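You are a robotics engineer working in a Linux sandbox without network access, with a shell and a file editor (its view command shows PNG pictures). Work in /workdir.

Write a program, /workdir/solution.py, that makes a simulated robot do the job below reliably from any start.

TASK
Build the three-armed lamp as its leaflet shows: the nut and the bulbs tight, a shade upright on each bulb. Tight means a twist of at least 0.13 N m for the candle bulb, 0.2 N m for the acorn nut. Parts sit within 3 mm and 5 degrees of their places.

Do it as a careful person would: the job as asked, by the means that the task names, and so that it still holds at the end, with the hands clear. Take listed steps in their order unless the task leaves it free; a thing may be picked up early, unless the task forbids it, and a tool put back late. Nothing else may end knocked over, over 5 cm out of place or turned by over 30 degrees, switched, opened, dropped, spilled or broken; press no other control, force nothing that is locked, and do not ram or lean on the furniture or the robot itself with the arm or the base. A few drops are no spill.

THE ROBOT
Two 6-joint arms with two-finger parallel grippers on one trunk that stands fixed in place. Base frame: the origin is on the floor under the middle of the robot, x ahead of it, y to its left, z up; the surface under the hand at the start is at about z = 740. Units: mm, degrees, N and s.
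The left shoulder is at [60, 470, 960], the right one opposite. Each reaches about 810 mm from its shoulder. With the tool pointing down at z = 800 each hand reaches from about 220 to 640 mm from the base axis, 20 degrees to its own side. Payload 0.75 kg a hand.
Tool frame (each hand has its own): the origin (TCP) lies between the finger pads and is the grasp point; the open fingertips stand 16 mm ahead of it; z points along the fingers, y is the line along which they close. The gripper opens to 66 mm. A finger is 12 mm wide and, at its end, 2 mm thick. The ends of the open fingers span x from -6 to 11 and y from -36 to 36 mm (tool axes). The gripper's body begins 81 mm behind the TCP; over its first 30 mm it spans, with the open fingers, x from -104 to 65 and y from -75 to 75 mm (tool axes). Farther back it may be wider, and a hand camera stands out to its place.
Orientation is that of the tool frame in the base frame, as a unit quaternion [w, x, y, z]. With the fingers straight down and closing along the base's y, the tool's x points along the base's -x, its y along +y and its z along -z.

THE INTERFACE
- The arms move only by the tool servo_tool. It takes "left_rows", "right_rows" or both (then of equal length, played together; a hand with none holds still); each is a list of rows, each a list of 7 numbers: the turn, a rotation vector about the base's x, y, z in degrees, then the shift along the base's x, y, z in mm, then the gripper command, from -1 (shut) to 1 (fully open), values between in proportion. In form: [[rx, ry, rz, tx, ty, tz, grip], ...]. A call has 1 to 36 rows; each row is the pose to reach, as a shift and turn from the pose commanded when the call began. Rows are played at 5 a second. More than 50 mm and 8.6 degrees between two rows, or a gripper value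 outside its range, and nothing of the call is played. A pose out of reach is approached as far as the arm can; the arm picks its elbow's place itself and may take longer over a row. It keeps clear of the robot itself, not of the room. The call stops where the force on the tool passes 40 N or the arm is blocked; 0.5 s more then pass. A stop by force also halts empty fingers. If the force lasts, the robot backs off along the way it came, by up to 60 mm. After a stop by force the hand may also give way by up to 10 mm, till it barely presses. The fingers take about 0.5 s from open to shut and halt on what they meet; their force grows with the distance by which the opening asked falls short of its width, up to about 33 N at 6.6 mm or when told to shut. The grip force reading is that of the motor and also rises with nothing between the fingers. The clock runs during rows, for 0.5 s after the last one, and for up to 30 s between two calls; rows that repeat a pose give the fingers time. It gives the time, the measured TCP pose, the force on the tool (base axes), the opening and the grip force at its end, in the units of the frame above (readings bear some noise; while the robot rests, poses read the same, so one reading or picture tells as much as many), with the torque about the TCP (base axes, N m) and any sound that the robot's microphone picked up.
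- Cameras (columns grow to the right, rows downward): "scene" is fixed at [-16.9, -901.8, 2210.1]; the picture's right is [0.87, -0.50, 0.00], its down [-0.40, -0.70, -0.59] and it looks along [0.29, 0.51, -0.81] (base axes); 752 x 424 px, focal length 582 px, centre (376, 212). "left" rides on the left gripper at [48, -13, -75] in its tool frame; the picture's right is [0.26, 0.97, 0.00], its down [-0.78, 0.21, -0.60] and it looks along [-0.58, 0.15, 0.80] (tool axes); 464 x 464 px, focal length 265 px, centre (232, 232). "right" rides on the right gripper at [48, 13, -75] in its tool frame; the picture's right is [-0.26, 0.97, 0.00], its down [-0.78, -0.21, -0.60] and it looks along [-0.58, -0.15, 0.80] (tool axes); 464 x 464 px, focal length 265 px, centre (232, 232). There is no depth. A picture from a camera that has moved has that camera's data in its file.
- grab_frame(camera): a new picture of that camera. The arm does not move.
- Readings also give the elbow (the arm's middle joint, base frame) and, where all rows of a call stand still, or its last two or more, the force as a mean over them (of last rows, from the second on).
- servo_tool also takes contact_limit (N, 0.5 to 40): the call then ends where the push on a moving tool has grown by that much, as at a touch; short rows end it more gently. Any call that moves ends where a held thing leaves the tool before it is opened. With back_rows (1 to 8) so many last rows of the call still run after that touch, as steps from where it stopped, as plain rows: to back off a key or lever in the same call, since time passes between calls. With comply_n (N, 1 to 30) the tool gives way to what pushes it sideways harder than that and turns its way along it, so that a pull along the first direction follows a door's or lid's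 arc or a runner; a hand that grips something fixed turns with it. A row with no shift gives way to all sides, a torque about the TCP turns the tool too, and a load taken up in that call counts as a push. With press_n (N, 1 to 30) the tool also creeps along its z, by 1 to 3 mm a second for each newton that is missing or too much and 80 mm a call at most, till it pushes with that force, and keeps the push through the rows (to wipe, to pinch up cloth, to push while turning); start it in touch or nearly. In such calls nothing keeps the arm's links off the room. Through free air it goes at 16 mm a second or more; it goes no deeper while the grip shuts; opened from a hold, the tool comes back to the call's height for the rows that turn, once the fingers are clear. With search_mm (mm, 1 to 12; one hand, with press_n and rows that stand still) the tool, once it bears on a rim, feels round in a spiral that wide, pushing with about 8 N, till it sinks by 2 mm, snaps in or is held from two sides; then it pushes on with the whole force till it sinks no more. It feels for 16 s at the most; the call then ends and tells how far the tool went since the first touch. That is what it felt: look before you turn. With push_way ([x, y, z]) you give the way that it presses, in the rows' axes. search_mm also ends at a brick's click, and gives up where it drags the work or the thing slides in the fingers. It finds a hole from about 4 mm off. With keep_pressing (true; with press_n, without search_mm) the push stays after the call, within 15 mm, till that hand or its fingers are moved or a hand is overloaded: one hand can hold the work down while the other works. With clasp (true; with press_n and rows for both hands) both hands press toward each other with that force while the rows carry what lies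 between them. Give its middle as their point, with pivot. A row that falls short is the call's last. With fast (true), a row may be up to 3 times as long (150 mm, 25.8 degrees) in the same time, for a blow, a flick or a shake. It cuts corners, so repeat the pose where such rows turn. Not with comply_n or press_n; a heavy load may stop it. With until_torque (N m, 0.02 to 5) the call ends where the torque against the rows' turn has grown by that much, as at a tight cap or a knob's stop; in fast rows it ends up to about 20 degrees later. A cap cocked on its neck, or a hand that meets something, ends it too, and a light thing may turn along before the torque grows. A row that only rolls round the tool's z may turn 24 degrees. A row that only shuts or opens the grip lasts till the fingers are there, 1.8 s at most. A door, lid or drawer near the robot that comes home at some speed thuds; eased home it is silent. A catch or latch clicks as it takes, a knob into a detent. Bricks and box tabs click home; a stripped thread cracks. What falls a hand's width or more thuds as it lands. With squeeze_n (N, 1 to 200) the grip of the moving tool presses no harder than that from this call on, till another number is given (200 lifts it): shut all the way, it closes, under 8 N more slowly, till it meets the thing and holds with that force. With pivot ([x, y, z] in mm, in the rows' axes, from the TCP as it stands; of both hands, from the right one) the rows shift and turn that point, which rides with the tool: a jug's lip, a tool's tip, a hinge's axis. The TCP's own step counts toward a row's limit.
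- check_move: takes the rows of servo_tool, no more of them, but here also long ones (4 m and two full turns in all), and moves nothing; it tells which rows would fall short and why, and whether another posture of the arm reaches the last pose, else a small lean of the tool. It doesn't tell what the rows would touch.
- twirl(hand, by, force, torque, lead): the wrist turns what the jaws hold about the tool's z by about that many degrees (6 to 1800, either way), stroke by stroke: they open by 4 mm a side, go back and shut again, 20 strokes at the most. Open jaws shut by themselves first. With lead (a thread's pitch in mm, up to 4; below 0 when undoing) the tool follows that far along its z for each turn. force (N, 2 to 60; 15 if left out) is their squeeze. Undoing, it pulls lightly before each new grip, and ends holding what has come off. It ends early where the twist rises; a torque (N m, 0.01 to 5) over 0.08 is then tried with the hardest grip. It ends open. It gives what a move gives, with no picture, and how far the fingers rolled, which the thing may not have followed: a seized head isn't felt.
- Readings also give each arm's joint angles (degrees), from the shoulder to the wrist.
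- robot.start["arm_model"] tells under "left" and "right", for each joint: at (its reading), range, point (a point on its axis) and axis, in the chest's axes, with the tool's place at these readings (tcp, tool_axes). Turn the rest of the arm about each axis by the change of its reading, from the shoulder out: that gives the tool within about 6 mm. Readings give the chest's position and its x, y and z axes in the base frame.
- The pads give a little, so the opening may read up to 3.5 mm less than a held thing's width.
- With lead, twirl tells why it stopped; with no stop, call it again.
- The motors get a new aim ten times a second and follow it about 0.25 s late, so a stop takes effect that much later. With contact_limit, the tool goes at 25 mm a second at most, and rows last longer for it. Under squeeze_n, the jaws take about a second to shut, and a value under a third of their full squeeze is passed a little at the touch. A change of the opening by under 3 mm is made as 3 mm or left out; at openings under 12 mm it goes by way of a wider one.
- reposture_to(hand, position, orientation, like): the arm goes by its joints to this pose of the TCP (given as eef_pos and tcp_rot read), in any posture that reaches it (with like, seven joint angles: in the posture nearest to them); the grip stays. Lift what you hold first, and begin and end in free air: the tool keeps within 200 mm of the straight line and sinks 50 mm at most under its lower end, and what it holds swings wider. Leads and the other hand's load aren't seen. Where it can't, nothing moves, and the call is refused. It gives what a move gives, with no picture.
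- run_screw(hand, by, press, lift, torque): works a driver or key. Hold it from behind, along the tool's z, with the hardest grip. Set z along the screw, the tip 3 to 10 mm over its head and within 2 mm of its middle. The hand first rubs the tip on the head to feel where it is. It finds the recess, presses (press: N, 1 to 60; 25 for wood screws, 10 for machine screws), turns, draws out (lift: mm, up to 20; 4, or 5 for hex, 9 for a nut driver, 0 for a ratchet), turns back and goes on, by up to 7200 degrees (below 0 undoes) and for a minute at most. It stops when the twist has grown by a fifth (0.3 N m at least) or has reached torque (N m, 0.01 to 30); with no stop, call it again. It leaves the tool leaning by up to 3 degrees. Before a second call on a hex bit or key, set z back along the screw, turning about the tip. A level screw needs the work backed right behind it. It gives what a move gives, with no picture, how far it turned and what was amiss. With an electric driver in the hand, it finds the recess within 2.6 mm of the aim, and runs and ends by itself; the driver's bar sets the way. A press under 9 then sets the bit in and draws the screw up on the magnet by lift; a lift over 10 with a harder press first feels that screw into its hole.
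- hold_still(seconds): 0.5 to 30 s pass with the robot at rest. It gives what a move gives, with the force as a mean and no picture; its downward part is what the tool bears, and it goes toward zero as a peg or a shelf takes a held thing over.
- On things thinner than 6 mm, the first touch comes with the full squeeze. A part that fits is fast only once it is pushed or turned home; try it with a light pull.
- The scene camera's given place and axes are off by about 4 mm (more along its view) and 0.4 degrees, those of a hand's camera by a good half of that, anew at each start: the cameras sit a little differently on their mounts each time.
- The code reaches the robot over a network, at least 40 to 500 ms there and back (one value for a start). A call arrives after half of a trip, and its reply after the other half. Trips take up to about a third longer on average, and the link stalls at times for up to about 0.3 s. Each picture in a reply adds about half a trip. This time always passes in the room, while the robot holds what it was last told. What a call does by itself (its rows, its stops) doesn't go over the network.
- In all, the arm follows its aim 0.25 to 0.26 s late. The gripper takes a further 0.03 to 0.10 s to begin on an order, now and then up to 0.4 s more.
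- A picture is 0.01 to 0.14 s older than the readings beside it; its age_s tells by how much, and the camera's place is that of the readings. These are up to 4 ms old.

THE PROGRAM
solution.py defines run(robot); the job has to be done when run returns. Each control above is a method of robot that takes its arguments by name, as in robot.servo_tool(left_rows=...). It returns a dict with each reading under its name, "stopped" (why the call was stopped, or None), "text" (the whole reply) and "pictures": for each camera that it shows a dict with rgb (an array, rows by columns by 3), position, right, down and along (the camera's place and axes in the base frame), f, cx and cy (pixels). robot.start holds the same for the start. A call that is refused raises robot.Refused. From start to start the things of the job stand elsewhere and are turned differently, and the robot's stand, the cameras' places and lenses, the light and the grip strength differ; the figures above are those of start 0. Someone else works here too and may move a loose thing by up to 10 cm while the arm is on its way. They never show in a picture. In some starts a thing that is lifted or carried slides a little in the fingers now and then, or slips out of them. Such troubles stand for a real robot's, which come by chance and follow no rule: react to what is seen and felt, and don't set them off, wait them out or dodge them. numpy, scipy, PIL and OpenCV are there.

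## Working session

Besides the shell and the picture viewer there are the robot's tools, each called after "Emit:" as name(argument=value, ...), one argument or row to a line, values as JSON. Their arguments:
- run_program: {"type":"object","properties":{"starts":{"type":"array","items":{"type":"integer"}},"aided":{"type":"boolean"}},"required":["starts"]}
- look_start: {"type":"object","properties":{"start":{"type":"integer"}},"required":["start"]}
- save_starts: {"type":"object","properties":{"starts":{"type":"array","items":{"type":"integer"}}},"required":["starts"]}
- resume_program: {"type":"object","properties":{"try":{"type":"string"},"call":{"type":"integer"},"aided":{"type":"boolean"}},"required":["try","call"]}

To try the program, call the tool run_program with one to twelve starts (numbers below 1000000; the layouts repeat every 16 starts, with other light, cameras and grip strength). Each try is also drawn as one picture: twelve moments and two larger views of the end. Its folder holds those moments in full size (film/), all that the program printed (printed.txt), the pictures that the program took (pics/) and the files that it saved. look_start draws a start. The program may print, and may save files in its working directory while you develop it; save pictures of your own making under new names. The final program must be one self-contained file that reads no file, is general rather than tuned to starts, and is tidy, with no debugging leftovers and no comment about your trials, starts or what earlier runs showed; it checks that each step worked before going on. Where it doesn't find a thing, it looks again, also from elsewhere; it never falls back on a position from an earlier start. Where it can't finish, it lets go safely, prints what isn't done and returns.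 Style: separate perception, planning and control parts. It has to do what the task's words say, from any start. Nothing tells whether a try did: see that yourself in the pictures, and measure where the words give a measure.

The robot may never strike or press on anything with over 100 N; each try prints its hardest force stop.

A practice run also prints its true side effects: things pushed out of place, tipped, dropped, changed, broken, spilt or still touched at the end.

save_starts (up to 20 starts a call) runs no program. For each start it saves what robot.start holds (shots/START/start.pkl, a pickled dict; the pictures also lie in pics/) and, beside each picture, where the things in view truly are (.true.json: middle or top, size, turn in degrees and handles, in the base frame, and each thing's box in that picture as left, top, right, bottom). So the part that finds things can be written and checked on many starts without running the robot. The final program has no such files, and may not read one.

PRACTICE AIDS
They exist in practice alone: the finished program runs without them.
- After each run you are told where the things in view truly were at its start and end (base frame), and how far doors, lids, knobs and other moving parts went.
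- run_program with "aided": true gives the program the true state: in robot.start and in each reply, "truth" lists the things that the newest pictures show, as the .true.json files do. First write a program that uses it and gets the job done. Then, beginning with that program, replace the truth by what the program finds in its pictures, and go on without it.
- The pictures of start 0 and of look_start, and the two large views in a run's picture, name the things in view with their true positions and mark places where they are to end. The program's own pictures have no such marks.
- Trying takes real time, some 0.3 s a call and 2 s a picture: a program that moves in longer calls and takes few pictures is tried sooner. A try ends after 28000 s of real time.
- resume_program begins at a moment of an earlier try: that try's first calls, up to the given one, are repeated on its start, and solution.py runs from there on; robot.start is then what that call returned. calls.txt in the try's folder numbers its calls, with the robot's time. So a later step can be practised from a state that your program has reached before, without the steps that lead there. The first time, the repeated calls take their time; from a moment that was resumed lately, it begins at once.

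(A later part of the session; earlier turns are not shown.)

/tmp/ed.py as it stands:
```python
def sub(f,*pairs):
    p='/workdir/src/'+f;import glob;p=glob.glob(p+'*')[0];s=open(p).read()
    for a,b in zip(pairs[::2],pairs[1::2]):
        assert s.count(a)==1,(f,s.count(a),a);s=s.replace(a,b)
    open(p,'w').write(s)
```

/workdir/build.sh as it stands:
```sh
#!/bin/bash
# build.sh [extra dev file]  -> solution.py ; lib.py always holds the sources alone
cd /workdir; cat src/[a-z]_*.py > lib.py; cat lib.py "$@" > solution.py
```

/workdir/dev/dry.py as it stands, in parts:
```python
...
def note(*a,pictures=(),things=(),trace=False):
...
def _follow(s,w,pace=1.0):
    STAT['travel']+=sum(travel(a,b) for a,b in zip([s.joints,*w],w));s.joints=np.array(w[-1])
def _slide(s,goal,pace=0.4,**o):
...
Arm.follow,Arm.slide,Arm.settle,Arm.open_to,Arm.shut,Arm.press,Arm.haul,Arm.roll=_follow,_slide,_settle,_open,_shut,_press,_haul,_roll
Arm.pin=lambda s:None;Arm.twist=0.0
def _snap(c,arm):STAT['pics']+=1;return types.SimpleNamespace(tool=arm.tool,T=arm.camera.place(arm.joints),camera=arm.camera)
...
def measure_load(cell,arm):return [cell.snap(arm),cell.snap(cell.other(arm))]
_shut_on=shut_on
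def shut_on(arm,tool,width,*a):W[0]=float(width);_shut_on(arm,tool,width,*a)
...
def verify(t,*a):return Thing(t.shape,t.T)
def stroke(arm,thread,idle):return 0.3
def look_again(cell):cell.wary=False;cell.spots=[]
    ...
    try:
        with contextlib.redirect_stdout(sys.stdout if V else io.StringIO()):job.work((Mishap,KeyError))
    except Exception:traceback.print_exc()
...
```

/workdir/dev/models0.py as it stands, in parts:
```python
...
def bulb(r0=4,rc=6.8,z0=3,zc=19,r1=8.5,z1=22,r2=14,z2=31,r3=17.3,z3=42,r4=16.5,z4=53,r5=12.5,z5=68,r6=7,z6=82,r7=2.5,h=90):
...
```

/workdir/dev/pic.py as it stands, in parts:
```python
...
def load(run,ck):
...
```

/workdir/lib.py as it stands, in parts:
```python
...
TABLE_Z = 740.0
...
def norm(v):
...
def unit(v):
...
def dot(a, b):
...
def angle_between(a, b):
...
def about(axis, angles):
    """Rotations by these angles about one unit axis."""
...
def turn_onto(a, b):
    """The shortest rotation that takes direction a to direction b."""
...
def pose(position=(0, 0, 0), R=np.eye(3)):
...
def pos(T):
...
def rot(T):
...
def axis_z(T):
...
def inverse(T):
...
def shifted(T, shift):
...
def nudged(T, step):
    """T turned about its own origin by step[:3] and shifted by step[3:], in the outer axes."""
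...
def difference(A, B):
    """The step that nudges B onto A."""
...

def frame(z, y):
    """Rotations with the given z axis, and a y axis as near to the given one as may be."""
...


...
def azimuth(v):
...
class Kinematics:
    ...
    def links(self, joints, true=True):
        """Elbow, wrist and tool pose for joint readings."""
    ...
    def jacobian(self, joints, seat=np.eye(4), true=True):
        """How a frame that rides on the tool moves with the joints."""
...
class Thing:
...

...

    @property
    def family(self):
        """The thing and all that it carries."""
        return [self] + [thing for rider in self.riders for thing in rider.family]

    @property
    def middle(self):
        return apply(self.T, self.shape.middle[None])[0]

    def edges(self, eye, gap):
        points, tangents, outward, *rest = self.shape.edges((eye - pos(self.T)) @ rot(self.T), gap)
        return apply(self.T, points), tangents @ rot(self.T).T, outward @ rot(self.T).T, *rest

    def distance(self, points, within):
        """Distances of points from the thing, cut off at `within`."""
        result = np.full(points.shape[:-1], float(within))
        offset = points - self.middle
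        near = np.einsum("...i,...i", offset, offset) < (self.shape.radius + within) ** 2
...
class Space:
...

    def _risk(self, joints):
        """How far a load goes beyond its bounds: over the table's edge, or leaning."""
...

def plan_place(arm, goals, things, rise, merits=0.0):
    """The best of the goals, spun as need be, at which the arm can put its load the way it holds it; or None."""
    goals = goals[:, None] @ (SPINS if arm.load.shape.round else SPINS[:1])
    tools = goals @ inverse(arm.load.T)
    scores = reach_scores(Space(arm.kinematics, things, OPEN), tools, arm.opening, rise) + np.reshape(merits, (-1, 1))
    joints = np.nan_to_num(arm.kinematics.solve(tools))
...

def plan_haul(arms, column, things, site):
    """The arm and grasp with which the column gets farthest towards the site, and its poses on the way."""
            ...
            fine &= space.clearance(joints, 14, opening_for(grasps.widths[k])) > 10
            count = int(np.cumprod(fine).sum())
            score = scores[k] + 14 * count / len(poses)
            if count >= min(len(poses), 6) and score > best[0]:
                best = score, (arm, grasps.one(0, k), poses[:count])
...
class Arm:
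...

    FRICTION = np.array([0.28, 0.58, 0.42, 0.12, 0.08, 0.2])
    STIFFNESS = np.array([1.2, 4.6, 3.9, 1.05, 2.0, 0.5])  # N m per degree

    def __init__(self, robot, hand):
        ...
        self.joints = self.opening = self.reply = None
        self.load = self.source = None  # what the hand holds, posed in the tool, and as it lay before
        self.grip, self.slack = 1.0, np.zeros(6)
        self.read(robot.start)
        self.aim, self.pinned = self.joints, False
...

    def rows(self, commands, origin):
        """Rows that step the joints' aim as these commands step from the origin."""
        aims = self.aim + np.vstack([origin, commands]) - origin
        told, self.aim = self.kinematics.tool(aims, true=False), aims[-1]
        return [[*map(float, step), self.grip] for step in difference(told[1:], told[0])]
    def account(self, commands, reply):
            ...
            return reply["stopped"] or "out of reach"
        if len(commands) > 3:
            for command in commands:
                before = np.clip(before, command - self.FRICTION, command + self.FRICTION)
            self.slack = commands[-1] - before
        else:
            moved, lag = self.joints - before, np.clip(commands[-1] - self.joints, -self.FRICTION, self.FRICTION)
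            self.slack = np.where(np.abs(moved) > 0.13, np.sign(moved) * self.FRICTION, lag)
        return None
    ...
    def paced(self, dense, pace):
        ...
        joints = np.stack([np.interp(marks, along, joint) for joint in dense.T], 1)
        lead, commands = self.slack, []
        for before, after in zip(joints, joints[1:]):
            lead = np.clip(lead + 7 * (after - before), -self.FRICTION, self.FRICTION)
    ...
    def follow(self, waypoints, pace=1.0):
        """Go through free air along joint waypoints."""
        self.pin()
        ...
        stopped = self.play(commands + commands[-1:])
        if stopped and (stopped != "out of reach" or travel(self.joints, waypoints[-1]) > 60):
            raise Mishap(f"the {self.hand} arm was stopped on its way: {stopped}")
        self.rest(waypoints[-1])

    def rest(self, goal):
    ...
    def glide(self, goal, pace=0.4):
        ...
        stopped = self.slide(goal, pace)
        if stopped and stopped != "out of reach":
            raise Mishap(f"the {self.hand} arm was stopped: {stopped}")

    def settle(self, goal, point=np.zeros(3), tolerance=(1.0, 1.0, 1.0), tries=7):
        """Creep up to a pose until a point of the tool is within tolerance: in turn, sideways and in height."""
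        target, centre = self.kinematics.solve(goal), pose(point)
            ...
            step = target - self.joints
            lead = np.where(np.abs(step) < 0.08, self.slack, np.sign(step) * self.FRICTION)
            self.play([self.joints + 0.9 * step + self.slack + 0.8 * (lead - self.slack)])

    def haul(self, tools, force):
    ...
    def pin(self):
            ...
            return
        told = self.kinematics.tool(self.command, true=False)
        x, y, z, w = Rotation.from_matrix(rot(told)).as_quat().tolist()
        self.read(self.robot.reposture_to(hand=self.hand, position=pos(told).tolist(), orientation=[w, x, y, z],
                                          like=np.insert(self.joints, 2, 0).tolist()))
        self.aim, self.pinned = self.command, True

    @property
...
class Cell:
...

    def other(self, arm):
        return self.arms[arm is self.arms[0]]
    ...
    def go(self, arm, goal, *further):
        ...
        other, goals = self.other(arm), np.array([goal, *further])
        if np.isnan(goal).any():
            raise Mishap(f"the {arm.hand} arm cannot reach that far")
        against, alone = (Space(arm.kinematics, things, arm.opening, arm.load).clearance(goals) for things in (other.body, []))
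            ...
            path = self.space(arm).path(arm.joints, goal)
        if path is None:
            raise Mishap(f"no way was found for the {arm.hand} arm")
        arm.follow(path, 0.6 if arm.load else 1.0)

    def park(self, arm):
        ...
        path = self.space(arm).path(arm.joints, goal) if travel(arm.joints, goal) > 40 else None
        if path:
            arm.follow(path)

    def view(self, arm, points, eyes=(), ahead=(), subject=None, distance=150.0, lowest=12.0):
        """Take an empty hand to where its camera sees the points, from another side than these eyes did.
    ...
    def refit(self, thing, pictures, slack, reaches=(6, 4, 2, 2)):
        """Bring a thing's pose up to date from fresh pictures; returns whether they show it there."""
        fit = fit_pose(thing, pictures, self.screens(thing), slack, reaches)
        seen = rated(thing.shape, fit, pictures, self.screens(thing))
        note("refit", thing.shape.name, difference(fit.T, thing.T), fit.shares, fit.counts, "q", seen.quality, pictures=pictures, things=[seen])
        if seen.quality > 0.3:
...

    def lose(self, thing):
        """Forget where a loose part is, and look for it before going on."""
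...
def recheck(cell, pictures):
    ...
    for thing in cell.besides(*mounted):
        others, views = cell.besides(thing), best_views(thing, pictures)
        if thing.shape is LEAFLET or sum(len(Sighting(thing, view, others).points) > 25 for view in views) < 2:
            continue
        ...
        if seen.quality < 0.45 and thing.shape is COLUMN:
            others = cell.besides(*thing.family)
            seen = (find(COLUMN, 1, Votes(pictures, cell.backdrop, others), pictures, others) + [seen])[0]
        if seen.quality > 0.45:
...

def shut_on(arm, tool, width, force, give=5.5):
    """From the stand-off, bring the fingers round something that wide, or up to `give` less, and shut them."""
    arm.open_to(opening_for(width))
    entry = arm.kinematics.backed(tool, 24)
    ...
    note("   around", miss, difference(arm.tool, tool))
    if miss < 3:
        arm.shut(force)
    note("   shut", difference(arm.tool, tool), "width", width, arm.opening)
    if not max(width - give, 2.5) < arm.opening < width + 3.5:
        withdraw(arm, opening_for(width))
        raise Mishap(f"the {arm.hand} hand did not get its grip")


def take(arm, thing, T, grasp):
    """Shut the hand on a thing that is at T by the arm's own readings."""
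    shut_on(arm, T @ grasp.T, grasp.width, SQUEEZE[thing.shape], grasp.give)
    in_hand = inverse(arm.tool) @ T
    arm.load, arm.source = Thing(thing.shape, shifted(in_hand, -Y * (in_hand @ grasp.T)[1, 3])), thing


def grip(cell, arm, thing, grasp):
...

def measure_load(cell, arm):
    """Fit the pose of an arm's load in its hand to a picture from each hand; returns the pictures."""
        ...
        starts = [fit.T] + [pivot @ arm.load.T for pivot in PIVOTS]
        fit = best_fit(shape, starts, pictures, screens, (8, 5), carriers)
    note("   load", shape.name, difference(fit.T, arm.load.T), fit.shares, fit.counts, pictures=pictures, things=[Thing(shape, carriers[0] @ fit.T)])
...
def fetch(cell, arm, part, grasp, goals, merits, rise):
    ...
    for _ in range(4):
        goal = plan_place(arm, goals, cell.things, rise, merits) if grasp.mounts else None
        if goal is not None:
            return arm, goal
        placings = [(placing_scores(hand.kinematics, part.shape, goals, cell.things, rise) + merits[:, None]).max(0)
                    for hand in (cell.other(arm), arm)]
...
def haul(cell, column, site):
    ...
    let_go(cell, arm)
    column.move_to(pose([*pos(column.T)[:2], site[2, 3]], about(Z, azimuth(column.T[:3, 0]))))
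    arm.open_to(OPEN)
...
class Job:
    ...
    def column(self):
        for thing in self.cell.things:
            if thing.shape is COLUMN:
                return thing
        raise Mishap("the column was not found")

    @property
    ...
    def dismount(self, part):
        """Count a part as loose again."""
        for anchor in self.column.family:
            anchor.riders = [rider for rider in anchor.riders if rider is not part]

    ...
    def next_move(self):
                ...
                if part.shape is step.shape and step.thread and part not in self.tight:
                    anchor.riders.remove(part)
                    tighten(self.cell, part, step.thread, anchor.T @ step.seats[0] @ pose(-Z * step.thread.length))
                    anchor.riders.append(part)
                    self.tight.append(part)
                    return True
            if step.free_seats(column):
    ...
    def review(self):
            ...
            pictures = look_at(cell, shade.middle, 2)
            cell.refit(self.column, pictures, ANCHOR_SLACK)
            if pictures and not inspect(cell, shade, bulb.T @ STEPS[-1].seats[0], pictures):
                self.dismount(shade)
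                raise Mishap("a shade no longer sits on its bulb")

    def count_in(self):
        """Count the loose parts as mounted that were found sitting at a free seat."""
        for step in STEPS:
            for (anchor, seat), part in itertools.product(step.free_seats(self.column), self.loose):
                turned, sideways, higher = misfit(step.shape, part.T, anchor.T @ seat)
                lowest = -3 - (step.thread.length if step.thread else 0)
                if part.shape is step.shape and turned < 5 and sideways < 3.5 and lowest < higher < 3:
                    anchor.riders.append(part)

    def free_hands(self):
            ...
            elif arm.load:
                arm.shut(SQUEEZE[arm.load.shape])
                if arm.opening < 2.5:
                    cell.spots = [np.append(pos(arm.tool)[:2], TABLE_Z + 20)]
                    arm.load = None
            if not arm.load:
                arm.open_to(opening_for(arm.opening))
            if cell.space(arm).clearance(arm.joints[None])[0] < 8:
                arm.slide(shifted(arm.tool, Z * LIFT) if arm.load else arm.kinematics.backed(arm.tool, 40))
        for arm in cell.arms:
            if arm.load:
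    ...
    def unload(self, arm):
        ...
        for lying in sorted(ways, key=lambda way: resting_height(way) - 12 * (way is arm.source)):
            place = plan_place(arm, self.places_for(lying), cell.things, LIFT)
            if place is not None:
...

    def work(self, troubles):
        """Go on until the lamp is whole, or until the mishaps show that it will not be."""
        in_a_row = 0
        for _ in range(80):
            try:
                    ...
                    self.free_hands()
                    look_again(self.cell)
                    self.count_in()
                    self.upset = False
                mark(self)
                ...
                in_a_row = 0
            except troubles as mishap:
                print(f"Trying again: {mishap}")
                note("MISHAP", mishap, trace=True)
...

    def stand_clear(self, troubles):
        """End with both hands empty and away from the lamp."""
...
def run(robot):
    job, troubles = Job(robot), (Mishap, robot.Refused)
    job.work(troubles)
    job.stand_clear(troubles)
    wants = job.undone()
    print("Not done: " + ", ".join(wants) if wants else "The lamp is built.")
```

```bash
cd /workdir; python - <<'E'
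exec(open('/tmp/ed.py').read())
sub('a_','''def frame(z, y):''','''def levelled(T):
    """The nearest pose that stands upright on the table."""
    return pose([*pos(T)[:2], TABLE_Z], about(Z, azimuth(T[:3, 0])))


def frame(z, y):''')
sub('m_','''    FRICTION = np.array([0.28, 0.58, 0.42, 0.12, 0.08, 0.2])
''','',
'''        self.load = self.source = None  # what the hand holds, posed in the tool, and as it lay before
''','''        self.load = self.source = None  # what the hand holds, posed in the tool, and as it lay before
        self.held = 0.0  # the opening at which the load was gripped
''',
'''    def rows(self, commands, origin):
        """Rows that step the joints' aim as these commands step from the origin."""
        aims = self.aim + np.vstack([origin, commands]) - origin
''','''    @property
    def friction(self):
        return np.array([0.28, 1.45 * self.lever(self.joints), 0.42, 0.12, 0.08, 0.2])

    def lever(self, joints):
        """How far out from the shoulder the arm's weight hangs, in m."""
        _, wrist, tool = self.kinematics.links(joints)
        return sum(norm((point - self.kinematics.shoulder)[..., :2]) for point in (wrist, pos(tool))) / 2000

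    def upheld(self, joints):
        """The aim at which the soft joints sag to these angles."""
        return joints - np.multiply.outer(self.lever(joints), [0, 2.55, 0, 0, 0, 0]) - [0, 0, 0.55, 0, 0, 0]

    def rows(self, commands, origin):
        """Rows that step the joints' aim as these commands step from the origin."""
        aims = self.aim + self.upheld(np.vstack([origin, commands])) - self.upheld(origin)
''',
'''        if len(commands) > 3:
            for command in commands:
                before = np.clip(before, command - self.FRICTION, command + self.FRICTION)
''','''        friction = self.friction
        if len(commands) > 3:
            for command in commands:
                before = np.clip(before, command - friction, command + friction)
''',
'''np.clip(commands[-1] - self.joints, -self.FRICTION, self.FRICTION)
            self.slack = np.where(np.abs(moved) > 0.13, np.sign(moved) * self.FRICTION, lag)''','''np.clip(commands[-1] - self.joints, -friction, friction)
            self.slack = np.where(np.abs(moved) > 0.13, np.sign(moved) * friction, lag)''',
'''        lead, commands = self.slack, []
''','''        lead, friction, commands = self.slack, self.friction, []
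''','-self.FRICTION, self.FRICTION)\n            commands.append','-friction, friction)\n            commands.append',
'''        """Go through free air along joint waypoints."""''','''        """Go through free air along joint waypoints; returns whether the arm got to their end."""''',
'''        if stopped and (stopped != "out of reach" or travel(self.joints, waypoints[-1]) > 60):
            raise Mishap(f"the {self.hand} arm was stopped on its way: {stopped}")
        self.rest(waypoints[-1])
''','''        if stopped and stopped != "out of reach":
            raise Mishap(f"the {self.hand} arm was stopped on its way: {stopped}")
        self.rest(waypoints[-1])
        return travel(self.joints, waypoints[-1]) < 60
''',
'''np.sign(step) * self.FRICTION)
            self.play([self.joints + 0.9 * step + self.slack + 0.8 * (lead - self.slack)])
''','''np.sign(step) * self.friction)
            self.creep(self.joints + 0.9 * step + self.slack + 0.8 * (lead - self.slack))

    def creep(self, command):
        """Go to a joint command close by, in as few rows as that takes."""
        self.play(np.linspace(self.command, command, int(np.abs(command - self.command).sum() / 4) + 2)[1:])

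    def bear_down(self, depth):
        """Aim that far below where the arm stands, so that it is drawn neither up nor aside as its wrist rolls."""
        lower = np.linalg.lstsq(self.kinematics.jacobian(self.joints), np.array([0, 0, 0, 0, 0, -depth]), rcond=0.01)[0]
        self.creep(self.command + self.upheld(self.joints + lower) - self.aim)
''',
'''        told = self.kinematics.tool(self.command, true=False)
        x, y, z, w''','''        self.aim = self.upheld(self.command)
        told = self.kinematics.tool(self.aim, true=False)
        x, y, z, w''',
'''        self.aim, self.pinned = self.command, True
''','''        self.pinned = True
''')
sub('h_','''    def _risk(self, joints):''','''    def retreat(self, joints):
        """The tool pose to which a hand that is close to something best goes straight; None where it need not or cannot."""
        kinematics, tool = self.kinematics, self.kinematics.tool(joints)
        homeward = unit((kinematics.shoulder - pos(tool)) * [1, 1, 0])
        goals = np.array([kinematics.backed(tool, back) for back in (40, 70)]
                         + [shifted(tool, (Z + homeward * lean) * rise) for rise in (25, 45, 90) for lean in (0, 0.4, 1.5)])
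        lines = kinematics.solve(nudged(tool, np.linspace(0, 1, 13)[:, None, None] * difference(goals, tool)))
        gaps = np.maximum(self.clearance(lines.reshape(-1, 6), 12), -12).reshape(13, -1)
        scores = gaps[1:].min(0) + gaps[1:4].mean(0) + gaps[-1] - norm(pos(goals) - pos(tool)) / 100
        usable = (np.abs(np.diff(lines, axis=0)).max((0, 2)) < 20) & (gaps[-1] > gaps[0]) & (gaps[0] < 8)
        return goals[np.where(usable, scores, -np.inf).argmax()] if usable.any() else None

    def _risk(self, joints):''')
sub('p_','''    def other(self, arm):''','''    @property
    def column(self):
        for thing in self.things:
            if thing.shape is COLUMN:
                return thing
        raise Mishap("the column was not found")

    def other(self, arm):''',
'''        if np.isnan(goal).any():
''','''        if arm.kinematics.room(goal) < -2:
''',
'''        if path is None:
            raise Mishap(f"no way was found for the {arm.hand} arm")
        arm.follow(path, 0.6 if arm.load else 1.0)
''','''        if path is None or not arm.follow(path, 0.6 if arm.load else 1.0):
            raise Mishap(f"no way was found for the {arm.hand} arm")
''',
'''            if path:
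                arm.follow(path)
                return True
''','''            if path and arm.follow(path):
                return True
''',
'''        fit = fit_pose(thing, pictures, self.screens(thing), slack, reaches)
        seen = rated(thing.shape, fit, pictures, self.screens(thing))
''','''        screens = self.screens(*thing.family)
        fit = fit_pose(thing, pictures, screens, slack, reaches)
        seen = rated(thing, fit, pictures, screens)
''',
'''    def lose(self, thing):''','''    def locate(self, part, pictures):
        """Refit the whole lamp, and then the branch with this part, which has play in its socket; returns whether it was seen."""
        lamp = self.column
        lamp.move_to(levelled(lamp.T))
        found = self.refit(lamp, pictures, (0.6, 0.6, 3, 3, 3, 1), (8, 5, 3, 2, 2))
        for branch in lamp.riders:
            if branch.shape is ARM and part in branch.family:
                found = self.refit(branch, pictures, (0.7, 0.7, 1, 2, 2, 1))
        return found

    def lose(self, thing):''')
sub('q_','''        others, views = cell.besides(thing), best_views(thing, pictures)
''','''        others, views = cell.besides(*thing.family), best_views(thing, pictures)
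''','''            others = cell.besides(*thing.family)
''','')
sub('j_','''def plan_haul(arms''','''def creep_off(tools, poses):
    """How far the fingers may slide on the column as they drag it along these poses; pushing at its hub, they do not."""
    lengthwise = np.cross(tools[:, :3, 1], Z)
    pulls = dot(np.diff(pos(poses), axis=0, prepend=pos(poses)[:1]), lengthwise)
    outward = dot(pos(tools @ pose([FINGER_MIDDLE, 0, 8])) - pos(poses), lengthwise)
    return np.cumsum(np.abs(pulls) * (outward * np.sign(pulls) > -10))


def plan_haul(arms''',
'''            count = int(np.cumprod''','''            fine &= creep_off(tools, poses) < 1.3 * grasps.widths[k]
            count = int(np.cumprod''','count >= min(len(poses), 6)','count >= min(len(poses), 4)')
sub('i_','''def plan_place(arm, goals, things, rise, merits=0.0):
    """The best of the goals, spun as need be, at which the arm can put its load the way it holds it; or None."""
    goals = goals[:, None] @ (SPINS if arm.load.shape.round else SPINS[:1])
    tools = goals @ inverse(arm.load.T)
''','''def plan_place(arm, holding, goals, things, rise, merits=0.0):
    """The best of the goals, spun as need be, at which the arm can put a load that it holds at that tool pose; or None."""
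    goals = goals[:, None] @ (SPINS if arm.load.shape.round else SPINS[:1])
    tools = goals @ holding
''')
sub('r_','''(in_hand @ grasp.T)[1, 3])), thing
''','''(in_hand @ grasp.T)[1, 3])), thing
    arm.held = arm.opening
''',
'fit = best_fit(shape, starts,','fit = best_fit(arm.load, starts,',
'''        goal = plan_place(arm, goals, cell.things, rise, merits) if grasp.mounts else None
        if goal is not None:
            return arm, goal
''','''        for holding in (inverse(arm.load.T), grasp.T) if grasp.mounts else ():
            goal = plan_place(arm, holding, goals, cell.things, rise, merits)
            if goal is not None:
                return arm, goal
''',
'column.move_to(pose([*pos(column.T)[:2], site[2, 3]], about(Z, azimuth(column.T[:3, 0]))))','column.move_to(levelled(column.T))')
E
cat > src/k_leaflet.py <<'E'


# ======================================================================================
# Planning: the leaflet's steps
# ======================================================================================

class Thread:
    """A part that is screwed down by `length`, gripped from above at `height`, until it bears `twist` (N m)."""

    def __init__(self, length, pitch, height, width, twist):
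        self.length, self.pitch, self.height, self.width, self.twist = length, pitch, height, width, twist


class Step:
    """Parts of one shape go to seats posed in their anchors: `depth` down from first touch, pressed with `force`.

    `aim` is how nearly a part has to be lined up over its seat, and `fit` how near to it a seated one is seen.
    """

    def __init__(self, shape, anchor, seats, depth, force, thread=None, aim=(1.8, 1.3, 4), fit=(5, 3.5, 3)):
        self.shape, self.anchor, self.seats = shape, anchor, np.reshape(seats, (-1, 4, 4))
        self.depth, self.force, self.thread, self.aim, self.fit = depth, force, thread, np.array(aim), np.array(fit)

    def free_seats(self, column):
        """Pairs of anchor and seat that still want a part."""
        return [(anchor, seat) for anchor in column.family if anchor.shape is self.anchor for seat in self.seats
                if not any(rider.shape is self.shape and norm(pos(rider.T) - pos(anchor.T @ seat)) < 20 for rider in anchor.riders)]

    def misfit(self, T, seat):
        """How far a part is from its seat: turned, sideways and higher."""
        step = difference(T, seat)
        turned = angle_between(axis_z(T), axis_z(seat)) if self.shape.round else norm(step[:3])
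        return np.array([turned, norm(step[3:5]), step[5]])

    def is_seated(self, T, seat, leeway=1.0):
        """Whether a part is at its seat, or farther down its thread."""
        error = self.misfit(T, seat)
        return bool((error < self.fit * leeway).all() and error[2] > -6 - (self.thread.length if self.thread else 0))


STEPS = [Step(ARM, COLUMN, SOCKETS, 20.4, 10),
         Step(COVER, COLUMN, pose(Z * 108.4), 23.6, 8),
         Step(NUT, COLUMN, pose(Z * 133), 0.0, 4, Thread(8.0, 1.25, 17.5, 24.5, 0.2), fit=(9, 4, 3)),
         Step(SLEEVE, ARM, HOLDER, 48.0, 6, fit=(7, 5, 3.5)),
         Step(BULB, ARM, HOLDER @ pose(Z * 42), 6.0, 6, Thread(7.5, 2.6, 49.0, 35.3, 0.13), fit=(12, 6, 3)),
         Step(SHADE, BULB, pose(Z * 13.5), 75.5, 0, aim=(3.5, 2.2, 6), fit=(5, 4, 3.5))]
E
cat > src/s_mounting.py <<'E'


# ======================================================================================
# Skills: seating a part, and screwing it tight
# ======================================================================================

EXTRA_TWIST = 0.09  # N m over what a thread needs


def line_up(cell, arm, step, anchor, seat):
    """Hold the load just over its seat, judged from pictures of both.

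    Returns the seat by the arm's readings, or None if the load sits in the hand such that the arm cannot take it there.
    """
    viewer, hover = cell.other(arm), Z * (step.depth + 5)
    seated = anchor.T @ seat @ inverse(arm.load.T)
    ahead = arm.kinematics.solve(np.array([shifted(seated, hover + Z * 17), shifted(seated, hover / 2), seated, stand_off(seated)]))
    cell.go(arm, *ahead)
    cell.spots = [pos(anchor.T @ seat)]
    points = pos(anchor.T @ seat) + np.outer(step.depth + np.array([-12, 1, 10, 22, 35]), Z)
    eyes, watching = [pos(arm.camera.place(arm.joints))], False
    for leeway in (1, 1, 1, 1.2, 1.4, 1.7):
        if not watching:
            if not cell.view(viewer, points, eyes, ahead, anchor):
                cell.park(viewer)
            eyes.append(pos(viewer.camera.place(viewer.joints)))
        pictures = measure_load(cell, arm)
        watching = cell.locate(anchor, pictures)
        if not watching and len(eyes) > 2:
            raise Mishap("the lamp is not where it was")
        if watching:
            target = arm.tool @ inverse(pictures[0].tool) @ anchor.T @ seat
            error = step.misfit(arm.carried.T, shifted(target, hover))
            note("   lined", error)
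            goal = shifted(target, hover) @ inverse(arm.load.T)
            if arm.kinematics.room(arm.kinematics.solve(shifted(goal, np.array([Z * 2, -hover])))).min() < -2:
                return None
            if (np.abs(error) < step.aim * leeway).all():
                return target
            arm.glide(shifted(goal, Z * 2), 0.25)
            arm.settle(goal, pos(arm.load.T), (1.0, 0.8, 2.0))
    raise Mishap(f"the {step.shape.name} could not be lined up")


def lower(cell, arm, step, anchor, seat, target):
    """Take the lined-up load down and press it home; returns whether the pictures show it seated."""
    def tool_at(height):
        return shifted(target, Z * height) @ inverse(arm.load.T)

    if step.force:
        arm.settle(tool_at(step.depth + 4), pos(arm.load.T), (1.0, 0.6, 2.0), 3)
        arm.slide(tool_at(max(step.depth - 3, 0)), 0.12)
        arm.press(step.force, int(step.depth / 2.5) + 5)
        note("   pressed", step.misfit(arm.carried.T, target))
        if step.misfit(arm.carried.T, target)[2] > 3:
            arm.press(step.force, int(step.depth / 2.5) + 5, search_mm=3)
            note("   searched", step.misfit(arm.carried.T, target))
    else:
        arm.slide(tool_at(step.depth / 2), 0.2)
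        arm.slide(tool_at(4), 0.12)
        arm.settle(tool_at(1), tolerance=(2.0, 1.5, 2.0), tries=4)
    pictures = measure_load(cell, arm)
    cell.locate(anchor, pictures)
    note("   lowered", step.misfit(pictures[0].tool @ arm.load.T, anchor.T @ seat))
    return step.is_seated(pictures[0].tool @ arm.load.T, anchor.T @ seat, 1.1 if step.force else 2.0)


def set_upright(part, seat):
    """Take a part to be at its seat, spun as it is."""
    part.move_to(pose(pos(seat), turn_onto(axis_z(part.T), axis_z(seat)) @ rot(part.T)))


def inspect(cell, part, step, anchor, seat, pictures):
    """Whether the pictures show a part at its seat in the anchor."""
    cell.locate(anchor, pictures)
    set_upright(part, anchor.T @ seat)
    found = cell.refit(part, pictures, (3, 3), (10, 6, 3.5, 2, 2))
    note("   inspect", step.misfit(part.T, anchor.T @ seat))
    if not (found and step.is_seated(part.T, anchor.T @ seat)):
        return False
    if part.shape.round:
        set_upright(part, anchor.T @ seat)
    return True


def mount(cell, arm, step, anchor, seat):
    """Put an arm's load at its seat in the anchor, and let it go there."""
    for _ in range(4):
        target = line_up(cell, arm, step, anchor, seat)
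        if target is not None:
            if lower(cell, arm, step, anchor, seat, target):
                break
            arm.glide(shifted(arm.tool, Z * (step.depth + 15 - step.misfit(arm.carried.T, target)[2])), 0.25)
        goal = plan_place(arm, inverse(arm.load.T), (anchor.T @ seat)[None], cell.things, step.depth + 22)
        seat = seat if goal is None else inverse(anchor.T) @ goal
    else:
        raise Mishap(f"the {step.shape.name} does not go into its place")
    part = let_go(cell, arm)
    arm.open_to(OPEN)
    if not inspect(cell, part, step, anchor, seat, [cell.snap(hand) for hand in cell.arms]):
        raise Mishap(f"the {step.shape.name} did not stay in its place")
    anchor.riders.append(part)


def wind_back(arm):
    """Roll the open hand back for a new stroke; returns the twist that the wrist's friction alone shows."""
    if arm.pinned:
        arm.bear_down(0)
    arm.pin()
    arm.roll(WOUND_BACK - 6 - arm.rolled)
    arm.roll(6, 3)
    return arm.twist


def stroke(arm, thread, idle):
    """Roll on till the wrist's end or till the thread is tight; returns the highest twist that it bore."""
    peak, end = 0.0, -WOUND_BACK
    arm.bear_down(5)
    while arm.rolled < end - 10:
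        if not arm.roll(min(end - arm.rolled, 160), 8, until_torque=0.08) and arm.twist - idle < 0.12:
            continue
        twists = [0.0]
        while len(twists) < 30 and arm.rolled < end + 8:
            if arm.roll(1.6, 0.8):
                raise Mishap(f"the {arm.hand} hand was stopped as it turned")
            twists.append(arm.twist - idle)
            peak = max(peak, np.mean(twists[-2:]))
            slipping = len(twists) > 10 and max(twists[-10:]) < max(twists[:-10]) + 0.01
            if peak > thread.twist + EXTRA_TWIST or slipping and peak > 0.1 or len(twists) > 7 and peak < 0.08:
                break
        note("   twists", np.array(twists), "idle", idle, "rolled", arm.rolled)
        if peak > 0.11:
            break
    return peak


def sight_thread(cell, arm, part, height):
    """A point at that height on a part's axis by the arm's readings, and whether fresh pictures show the part."""
    pictures = [cell.snap(arm), cell.snap(cell.other(arm))]
    cell.locate(part, pictures)
    found = cell.refit(part, pictures, (1.5, 2.5))
    return pos(arm.tool @ inverse(pictures[0].tool) @ part.T @ pose(Z * height)), found


def tighten(cell, part, step, anchor):
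    """Screw a part down from above, stroke by stroke, till it bears the full twist."""
    thread, name = step.thread, part.shape.name
    plan = plan_thread_grip(cell.arms, pos(part.T) + Z * thread.height, cell.things)
    if plan is None:
        raise Mishap(f"the {name} cannot be reached from above")
    arm, tool, wait = plan
    viewer = cell.other(arm)
    ahead = arm.kinematics.solve(tool @ pose(R=about(Z, np.arange(0, 330, 40))))
    arm.open_to(OPEN)
    cell.go(arm, wait, *ahead)
    cell.spots = [part.middle]
    if not cell.view(viewer, part.middle + np.outer([-8, 0, 8], Z), [pos(arm.camera.place(arm.joints))], ahead, part, 170):
        cell.park(viewer)
    point, found = sight_thread(cell, arm, part, thread.height)
    if not found:
        raise Mishap(f"the {name} is not on its thread")
    note("tighten", name, arm.hand, step.misfit(part.T, anchor.T @ step.seats[0]))
    go_round(arm, pose(point, rot(tool)), thread.width)
    firm = 0
    for _ in range(int(thread.length / thread.pitch * 1.2) + 6):
        arm.open_to(opening_for(thread.width))
        idle = wind_back(arm)
        point, _ = sight_thread(cell, arm, part, thread.height)
        arm.settle(pose(point, rot(tool)), tolerance=(1.5, 1.0, 2.0), tries=5)
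        arm.shut(200)
        if arm.opening < thread.width - 7:
            raise Mishap(f"the {name} is not on its thread")
        twist = stroke(arm, thread, idle)
        firm += twist > 1.25 * thread.twist
        note("   stroke", twist, "idle", idle, step.misfit(part.T, anchor.T @ step.seats[0]), "w", arm.opening)
        if twist > thread.twist + EXTRA_TWIST or firm == 2:
            break
    withdraw(arm, OPEN)
    home = step.seats[0] @ pose(-Z * thread.length)
    if not inspect(cell, part, step, anchor, home, [cell.snap(arm), cell.snap(viewer)]) or not firm:
        raise Mishap(f"the {name} did not come tight on its seat")
E
python - <<'E'
exec(open('/tmp/ed.py').read())
sub('r_','''def shut_on(arm, tool, width, force, give=5.5):
    """From the stand-off, bring the fingers round something that wide, or up to `give` less, and shut them."""
''','''def go_round(arm, tool, width):
    """From the stand-off, bring the open fingers round something that wide; returns whether they got there."""
''','''    if miss < 3:
        arm.shut(force)
    note("   shut", difference(arm.tool, tool), "width", width, arm.opening)
    if not max(width - give, 2.5) < arm.opening < width + 3.5:
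        withdraw(arm, opening_for(width))
        raise Mishap(f"the {arm.hand} hand did not get its grip")
''','''    return miss < 3
''','''    shut_on(arm, T @ grasp.T, grasp.width, SQUEEZE[thing.shape], grasp.give)
''','''    if go_round(arm, T @ grasp.T, grasp.width):
        arm.shut(SQUEEZE[thing.shape])
    note("   shut", difference(arm.tool, T @ grasp.T), "width", grasp.width, arm.opening)
    if not max(grasp.width - grasp.give, 2.5) < arm.opening < grasp.width + 3.5:
        withdraw(arm, opening_for(grasp.width))
        raise Mishap(f"the {arm.hand} hand did not get its grip")
''')
sub('t_','''        for thing in self.cell.things:
            if thing.shape is COLUMN:
                return thing
        raise Mishap("the column was not found")
''','''        return self.cell.column
''',
'''                    anchor.riders.remove(part)
                    tighten(self.cell, part, step.thread, anchor.T @ step.seats[0] @ pose(-Z * step.thread.length))
                    anchor.riders.append(part)
                    self.tight.append(part)
''','''                    tighten(self.cell, part, step, anchor)
                    self.tight.append(part)
''',
'''            cell.refit(self.column, pictures, ANCHOR_SLACK)
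            if pictures and not inspect(cell, shade, bulb.T @ STEPS[-1].seats[0], pictures):
''','''            if pictures and not inspect(cell, shade, STEPS[-1], bulb, STEPS[-1].seats[0], pictures):
''',
'''    def count_in(self):
        """Count the loose parts as mounted that were found sitting at a free seat."""
        for step in STEPS:
            for (anchor, seat), part in itertools.product(step.free_seats(self.column), self.loose):
                turned, sideways, higher = misfit(step.shape, part.T, anchor.T @ seat)
                lowest = -3 - (step.thread.length if step.thread else 0)
                if part.shape is step.shape and turned < 5 and sideways < 3.5 and lowest < higher < 3:
                    anchor.riders.append(part)
''','''    def take_bearings(self):
        """Look again; parts on a thread that are not tight yet count as mounted, like any other, if found at a free seat."""
        for thing in self.cell.things:
            if thing.shape in (NUT, BULB) and thing not in self.tight:
                self.dismount(thing)
        look_again(self.cell)
        for step in STEPS:
            for (anchor, seat), part in itertools.product(step.free_seats(self.column), self.loose):
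                if part.shape is step.shape and step.is_seated(part.T, anchor.T @ seat, 1.3):
                    anchor.riders.append(part)
''',
'''        for anchor in self.column.family:
            anchor.riders = [''','''        for anchor in self.cell.things:
            anchor.riders = [''',
'''                arm.shut(SQUEEZE[arm.load.shape])
                if arm.opening < 2.5:
                    cell.spots = [np.append(pos(arm.tool)[:2], TABLE_Z + 20)]
                    arm.load = None
            if not arm.load:
                arm.open_to(opening_for(arm.opening))
            if cell.space(arm).clearance(arm.joints[None])[0] < 8:
                arm.slide(shifted(arm.tool, Z * LIFT) if arm.load else arm.kinematics.backed(arm.tool, 40))
''','''                check_hold(cell, arm)
            if not arm.load:
                arm.open_to(opening_for(arm.opening))
            goal = cell.space(arm).retreat(arm.joints)
            if goal is not None:
                arm.slide(goal, 0.25)
''',
'place = plan_place(arm, self.places_for(lying)','place = plan_place(arm, inverse(arm.load.T), self.places_for(lying)',
'''    def work(self, troubles):''','''    def work(self):''','range(80)','range(120)',
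'''                    look_again(self.cell)
                    self.count_in()
''','''                    self.take_bearings()
''','''            except troubles as mishap:
                print(f"Trying''','''            except Exception as mishap:
                print(f"Trying''',
'def stand_clear(self, troubles):','def stand_clear(self):','except troubles as mishap:\n                print(f"While','except Exception as mishap:\n                print(f"While',
'''    job, troubles = Job(robot), (Mishap, robot.Refused)
    job.work(troubles)
    job.stand_clear(troubles)
''','''    job = Job(robot)
    job.work()
    job.stand_clear()
''')
sub('r_','''def measure_load(cell, arm):''','''def check_hold(cell, arm):
    """Feel whether the hand still holds its load; if not, keep clear of where that may be until it has been looked for."""
    arm.shut(SQUEEZE[arm.load.shape])
    if arm.opening > max(0.7 * arm.held, 2.5):
        return
    thing, last = arm.source, arm.carried
    if norm(last.middle - thing.middle) > 100:
        thing.move_to(last.T)
    cell.things.append(thing)
    cell.spots = [thing.middle, np.append(last.middle[:2], TABLE_Z + 20)]
    arm.load, cell.wary = None, True


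def measure_load(cell, arm):''')
E
sed -i 's/^_shut_on=shut_on/_go_round=go_round/; s/^def shut_on(arm,tool,width,\*a).*/def go_round(arm,tool,width):W[0]=float(width);return _go_round(arm,tool,width)/; s/job.work((Mishap,KeyError))/job.work()/; s/^Arm.pin=lambda s:None;/Arm.pin=lambda s:None;Arm.bear_down=lambda s,d:None;/; s/^def stroke(arm,thread,idle):return 0.3/def stroke(arm,thread,idle):return 0.35/' dev/dry.py
./build.sh dev/h.py; python -m pyflakes lib.py 2>&1 | grep -v "note\|mark" | head; cat dry.sh; ./dry.sh
```

```text
python3.13: No module named pyflakes
#!/bin/bash
export OMP_NUM_THREADS=1 OPENBLAS_NUM_THREADS=1; cd /workdir
python dev/dry.py 0 1 2 3 4 5 6 7 > /tmp/a 2>&1 & python dev/dry.py 8 9 10 11 12 13 14 15 >/tmp/b 2>&1; wait; cat /tmp/a /tmp/b
0 45s 2 m 0 pics buL [no way was found for the left arm] buL [no way was found for the left arm] buL [no way was found for the left arm] coR [no way was found for the right arm] coR [no way was found for the right arm] coR [no way was found for the right arm] UNDONE ['3 x arm', '1 x cover', '1 x nut', '3 x sleeve', '3 x bulb', '3 x shade']
1 12s 2 m 0 pics coL [no way was found for the left arm] coL [no way was found for the left arm] coL [no way was found for the left arm] HR[360  30] [no way was found for the right arm] HR[360  30] [no way was found for the right arm] HR[360  30] [no way was found for the right arm] UNDONE ['3 x arm', '1 x cover', '1 x nut', '3 x sleeve', '3 x bulb', '3 x shade']
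2 9s 1 m 0 pics shR [no way was found for the right arm] shR [no way was found for the right arm] shR [no way was found for the right arm] HR[330 -40] [no way was found for the right arm] HR[330 -40] [no way was found for the right arm] HR[330 -40] [no way was found for the right arm] UNDONE ['3 x arm', '1 x cover', '1 x nut', '3 x sleeve', '3 x bulb', '3 x shade']
3 7s 1 m 0 pics arL [no way was found for the left arm] arL [no way was found for the left arm] arL [no way was found for the left arm] arL [no way was found for the left arm] arL [no way was found for the left arm] arL [no way was found for the left arm] UNDONE ['3 x arm', '1 x cover', '1 x nut', '3 x sleeve', '3 x bulb', '3 x shade']
4 35s 1 m 0 pics nuL~ [no way was found for the left arm] nuL~ [no way was found for the left arm] nuL~ [no way was found for the left arm] coL [no way was found for the left arm] coL [no way was found for the left arm] coL [no way was found for the left arm] UNDONE ['3 x arm', '1 x cover', '1 x nut', '3 x sleeve', '3 x bulb', '3 x shade']
5 5s 1 m 0 pics HL[350  30] [no way was found for the left arm] HL[350  30] [no way was found for the left arm] HL[350  30] [no way was found for the left arm] HL[350  30] [no way was found for the left arm] HL[350  30] [no way was found for the left arm] HL[350  30] [no way was found for the left arm] UNDONE ['3 x arm', '1 x cover', '1 x nut', '3 x sleeve', '3 x bulb', '3 x shade']
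6 22s 0 m 0 pics slL [no way was found for the left arm] slL [no way was found for the left arm] slL [no way was found for the left arm] nuL~ [no way was found for the left arm] nuL~ [no way was found for the left arm] nuL~ [no way was found for the left arm] UNDONE ['3 x arm', '1 x cover', '1 x nut', '3 x sleeve', '3 x bulb', '3 x shade']
7 17s 1 m 0 pics buL [no way was found for the left arm] buL [no way was found for the left arm] buL [no way was found for the left arm] arL [no way was found for the left arm] arL [no way was found for the left arm] arL [no way was found for the left arm] UNDONE ['3 x arm', '1 x cover', '1 x nut', '3 x sleeve', '3 x bulb', '3 x shade']
8 27s 1 m 0 pics nuR~ [no way was found for the right arm] nuR~ [no way was found for the right arm] nuR~ [no way was found for the right arm] buR~(-4) [no way was found for the right arm] buR~(-4) [no way was found for the right arm] buR~(-4) [no way was found for the right arm] UNDONE ['3 x arm', '1 x cover', '1 x nut', '3 x sleeve', '3 x bulb', '3 x shade']
9 26s 2 m 0 pics arR [no way was found for the right arm] arR [no way was found for the right arm] arR [no way was found for the right arm] buL [no way was found for the left arm] buL [no way was found for the left arm] buL [no way was found for the left arm] UNDONE ['3 x arm', '1 x cover', '1 x nut', '3 x sleeve', '3 x bulb', '3 x shade']
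10 25s 1 m 0 pics buL [no way was found for the left arm] buL [no way was found for the left arm] buL [no way was found for the left arm] nuL [no way was found for the left arm] nuL [no way was found for the left arm] nuL [no way was found for the left arm] UNDONE ['3 x arm', '1 x cover', '1 x nut', '3 x sleeve', '3 x bulb', '3 x shade']
11 25s 2 m 0 pics slR [no way was found for the right arm] slR [no way was found for the right arm] slR [no way was found for the right arm] coL [no way was found for the left arm] coL [no way was found for the left arm] coL [no way was found for the left arm] UNDONE ['3 x arm', '1 x cover', '1 x nut', '3 x sleeve', '3 x bulb', '3 x shade']
12 8s 2 m 0 pics slL [no way was found for the left arm] slL [no way was found for the left arm] slL [no way was found for the left arm] HR[320 -30] [no way was found for the right arm] HR[320 -30] [no way was found for the right arm] HR[320 -30] [no way was found for the right arm] UNDONE ['3 x arm', '1 x cover', '1 x nut', '3 x sleeve', '3 x bulb', '3 x shade']
13 28s 2 m 0 pics slL [no way was found for the left arm] slL [no way was found for the left arm] slL [no way was found for the left arm] buR [no way was found for the right arm] buR [no way was found for the right arm] buR [no way was found for the right arm] UNDONE ['3 x arm', '1 x cover', '1 x nut', '3 x sleeve', '3 x bulb', '3 x shade']
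14 33s 2 m 0 pics buL [no way was found for the left arm] buL [no way was found for the left arm] buL [no way was found for the left arm] buR [no way was found for the right arm] buR [no way was found for the right arm] buR [no way was found for the right arm] UNDONE ['3 x arm', '1 x cover', '1 x nut', '3 x sleeve', '3 x bulb', '3 x shade']
15 43s 1 m 0 pics arL [no way was found for the left arm] arL [no way was found for the left arm] arL [no way was found for the left arm] slR [no way was found for the right arm] slR [no way was found for the right arm] slR [no way was found for the right arm] UNDONE ['3 x arm', '1 x cover', '1 x nut', '3 x sleeve', '3 x bulb', '3 x shade']
```

```bash
cd /workdir; sed -i 's/s.joints=np.array(w\[-1\])$/s.joints=np.array(w[-1]);return True/' dev/dry.py; ./dry.sh | cut -c1-330
```

```text
0 49s 46 m 166 pics buLv coRv nuR~v HL[350  10] arL arL arLv arL> coR nuR slL slR slR buL buL buL shR shR shR  
1 38s 49 m 166 pics coLv HR[360  30] HL[360  30] arL arL arL(-6)> coL nuL~v nuL slR slR slR buL buL buL(-4) shR shR shR  
2 46s 50 m 168 pics shRv HR[330 -40] HR[330 -40] HR[330 -40] arL arL arL(-5)> coR nuR slR slR slR buL buL buL shR shR shR  
3 40s 50 m 168 pics arLv arLv HL[360  20] HR[360  20] arL arL arL> coR nuL slR slR slR buL buL buL shR shR shRv shR  
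4 58s 51 m 168 pics nuL~v coLv buRv HL[320  30] arL arL> arL(-4)> coL nuL slR slR slR buR buL buL shR shR shR  
5 37s 42 m 158 pics HL[350  30] arL arL arL coR nuR slR slR slL buL buL buL(-3)> shR shR shR  
6 48s 53 m 175 pics slLv nuL~v HL[370  90] HL[370  90] arL arL arL(-5)> coL nuL slR slL slL buL buL buL shR shR(-4) shL shR  
7 52s 61 m 186 pics buLv arLv coLv HL[360  80] HL[360  80] HL[360  80] HL[360  80] arL arL(-6)> arL(-12)>> coL nuR slR slR slR buL buL buL shR shR shRv shR  
8 39s 44 m 158 pics nuR~v buR~(-4)v HR[320  80] arL arL arL coR nuR slR slR slR buL buR buL shR shR shR  
9 41s 58 m 176 pics arRv buLv coRv HL[330 -10] HR[330 -10] HR[330 -10] arR arL(-4)> arL(-7)> coR nuL slL slR slR buL buL buL shR shR shR  
10 67s 65 m 182 pics buLv nuLv HL[370 190] arL(-13)>> arL(-13)>> arL(-14)>> coL nuL slL [gap -4.0 in withdraw] slR slL buL buL buL shL shR shR [room -0.5 in line_up]  
11 51s 55 m 172 pics slRv coLv HR[370  20] arL arL> arL(-7)> coL nuR slR slR slR buL buL buL(-4)> shR shR shRv shR  
12 43s 48 m 156 pics slLv HR[320 -30] arL arL arL coR nuL slL slR slR buL buL buL shR shR shR  
13 58s 50 m 170 pics slLv buRv nuRv HR[370 -30] arL arL> arL(-4)> coL nuR slR slR slL buL buR buL~v buL shR shR shR  
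14 52s 49 m 168 pics buLv buRv coRv HR[330 -20] arL arL> arL(-4)> coR nuR slR slR slR buR buL buL shR shR shR  
15 106s 61 m 186 pics arLv slRv coLv HL[360  80] nuL~(-7)v arL(-4)> arL(-12)>> arL(-13)>> coL nuL slR slR slR buL buL buL(-3)> [no view in hand_over] [no way was found for the right arm]v buL shR shR shR  
```

```bash
cd /workdir; rm -rf /tmp/src_bak4; cp -r src /tmp/src_bak4; ./build.sh dev/h.py; df -h /workdir | tail -1
```

```text
/dev/vda        252G  2.7G   79G   4% /
```

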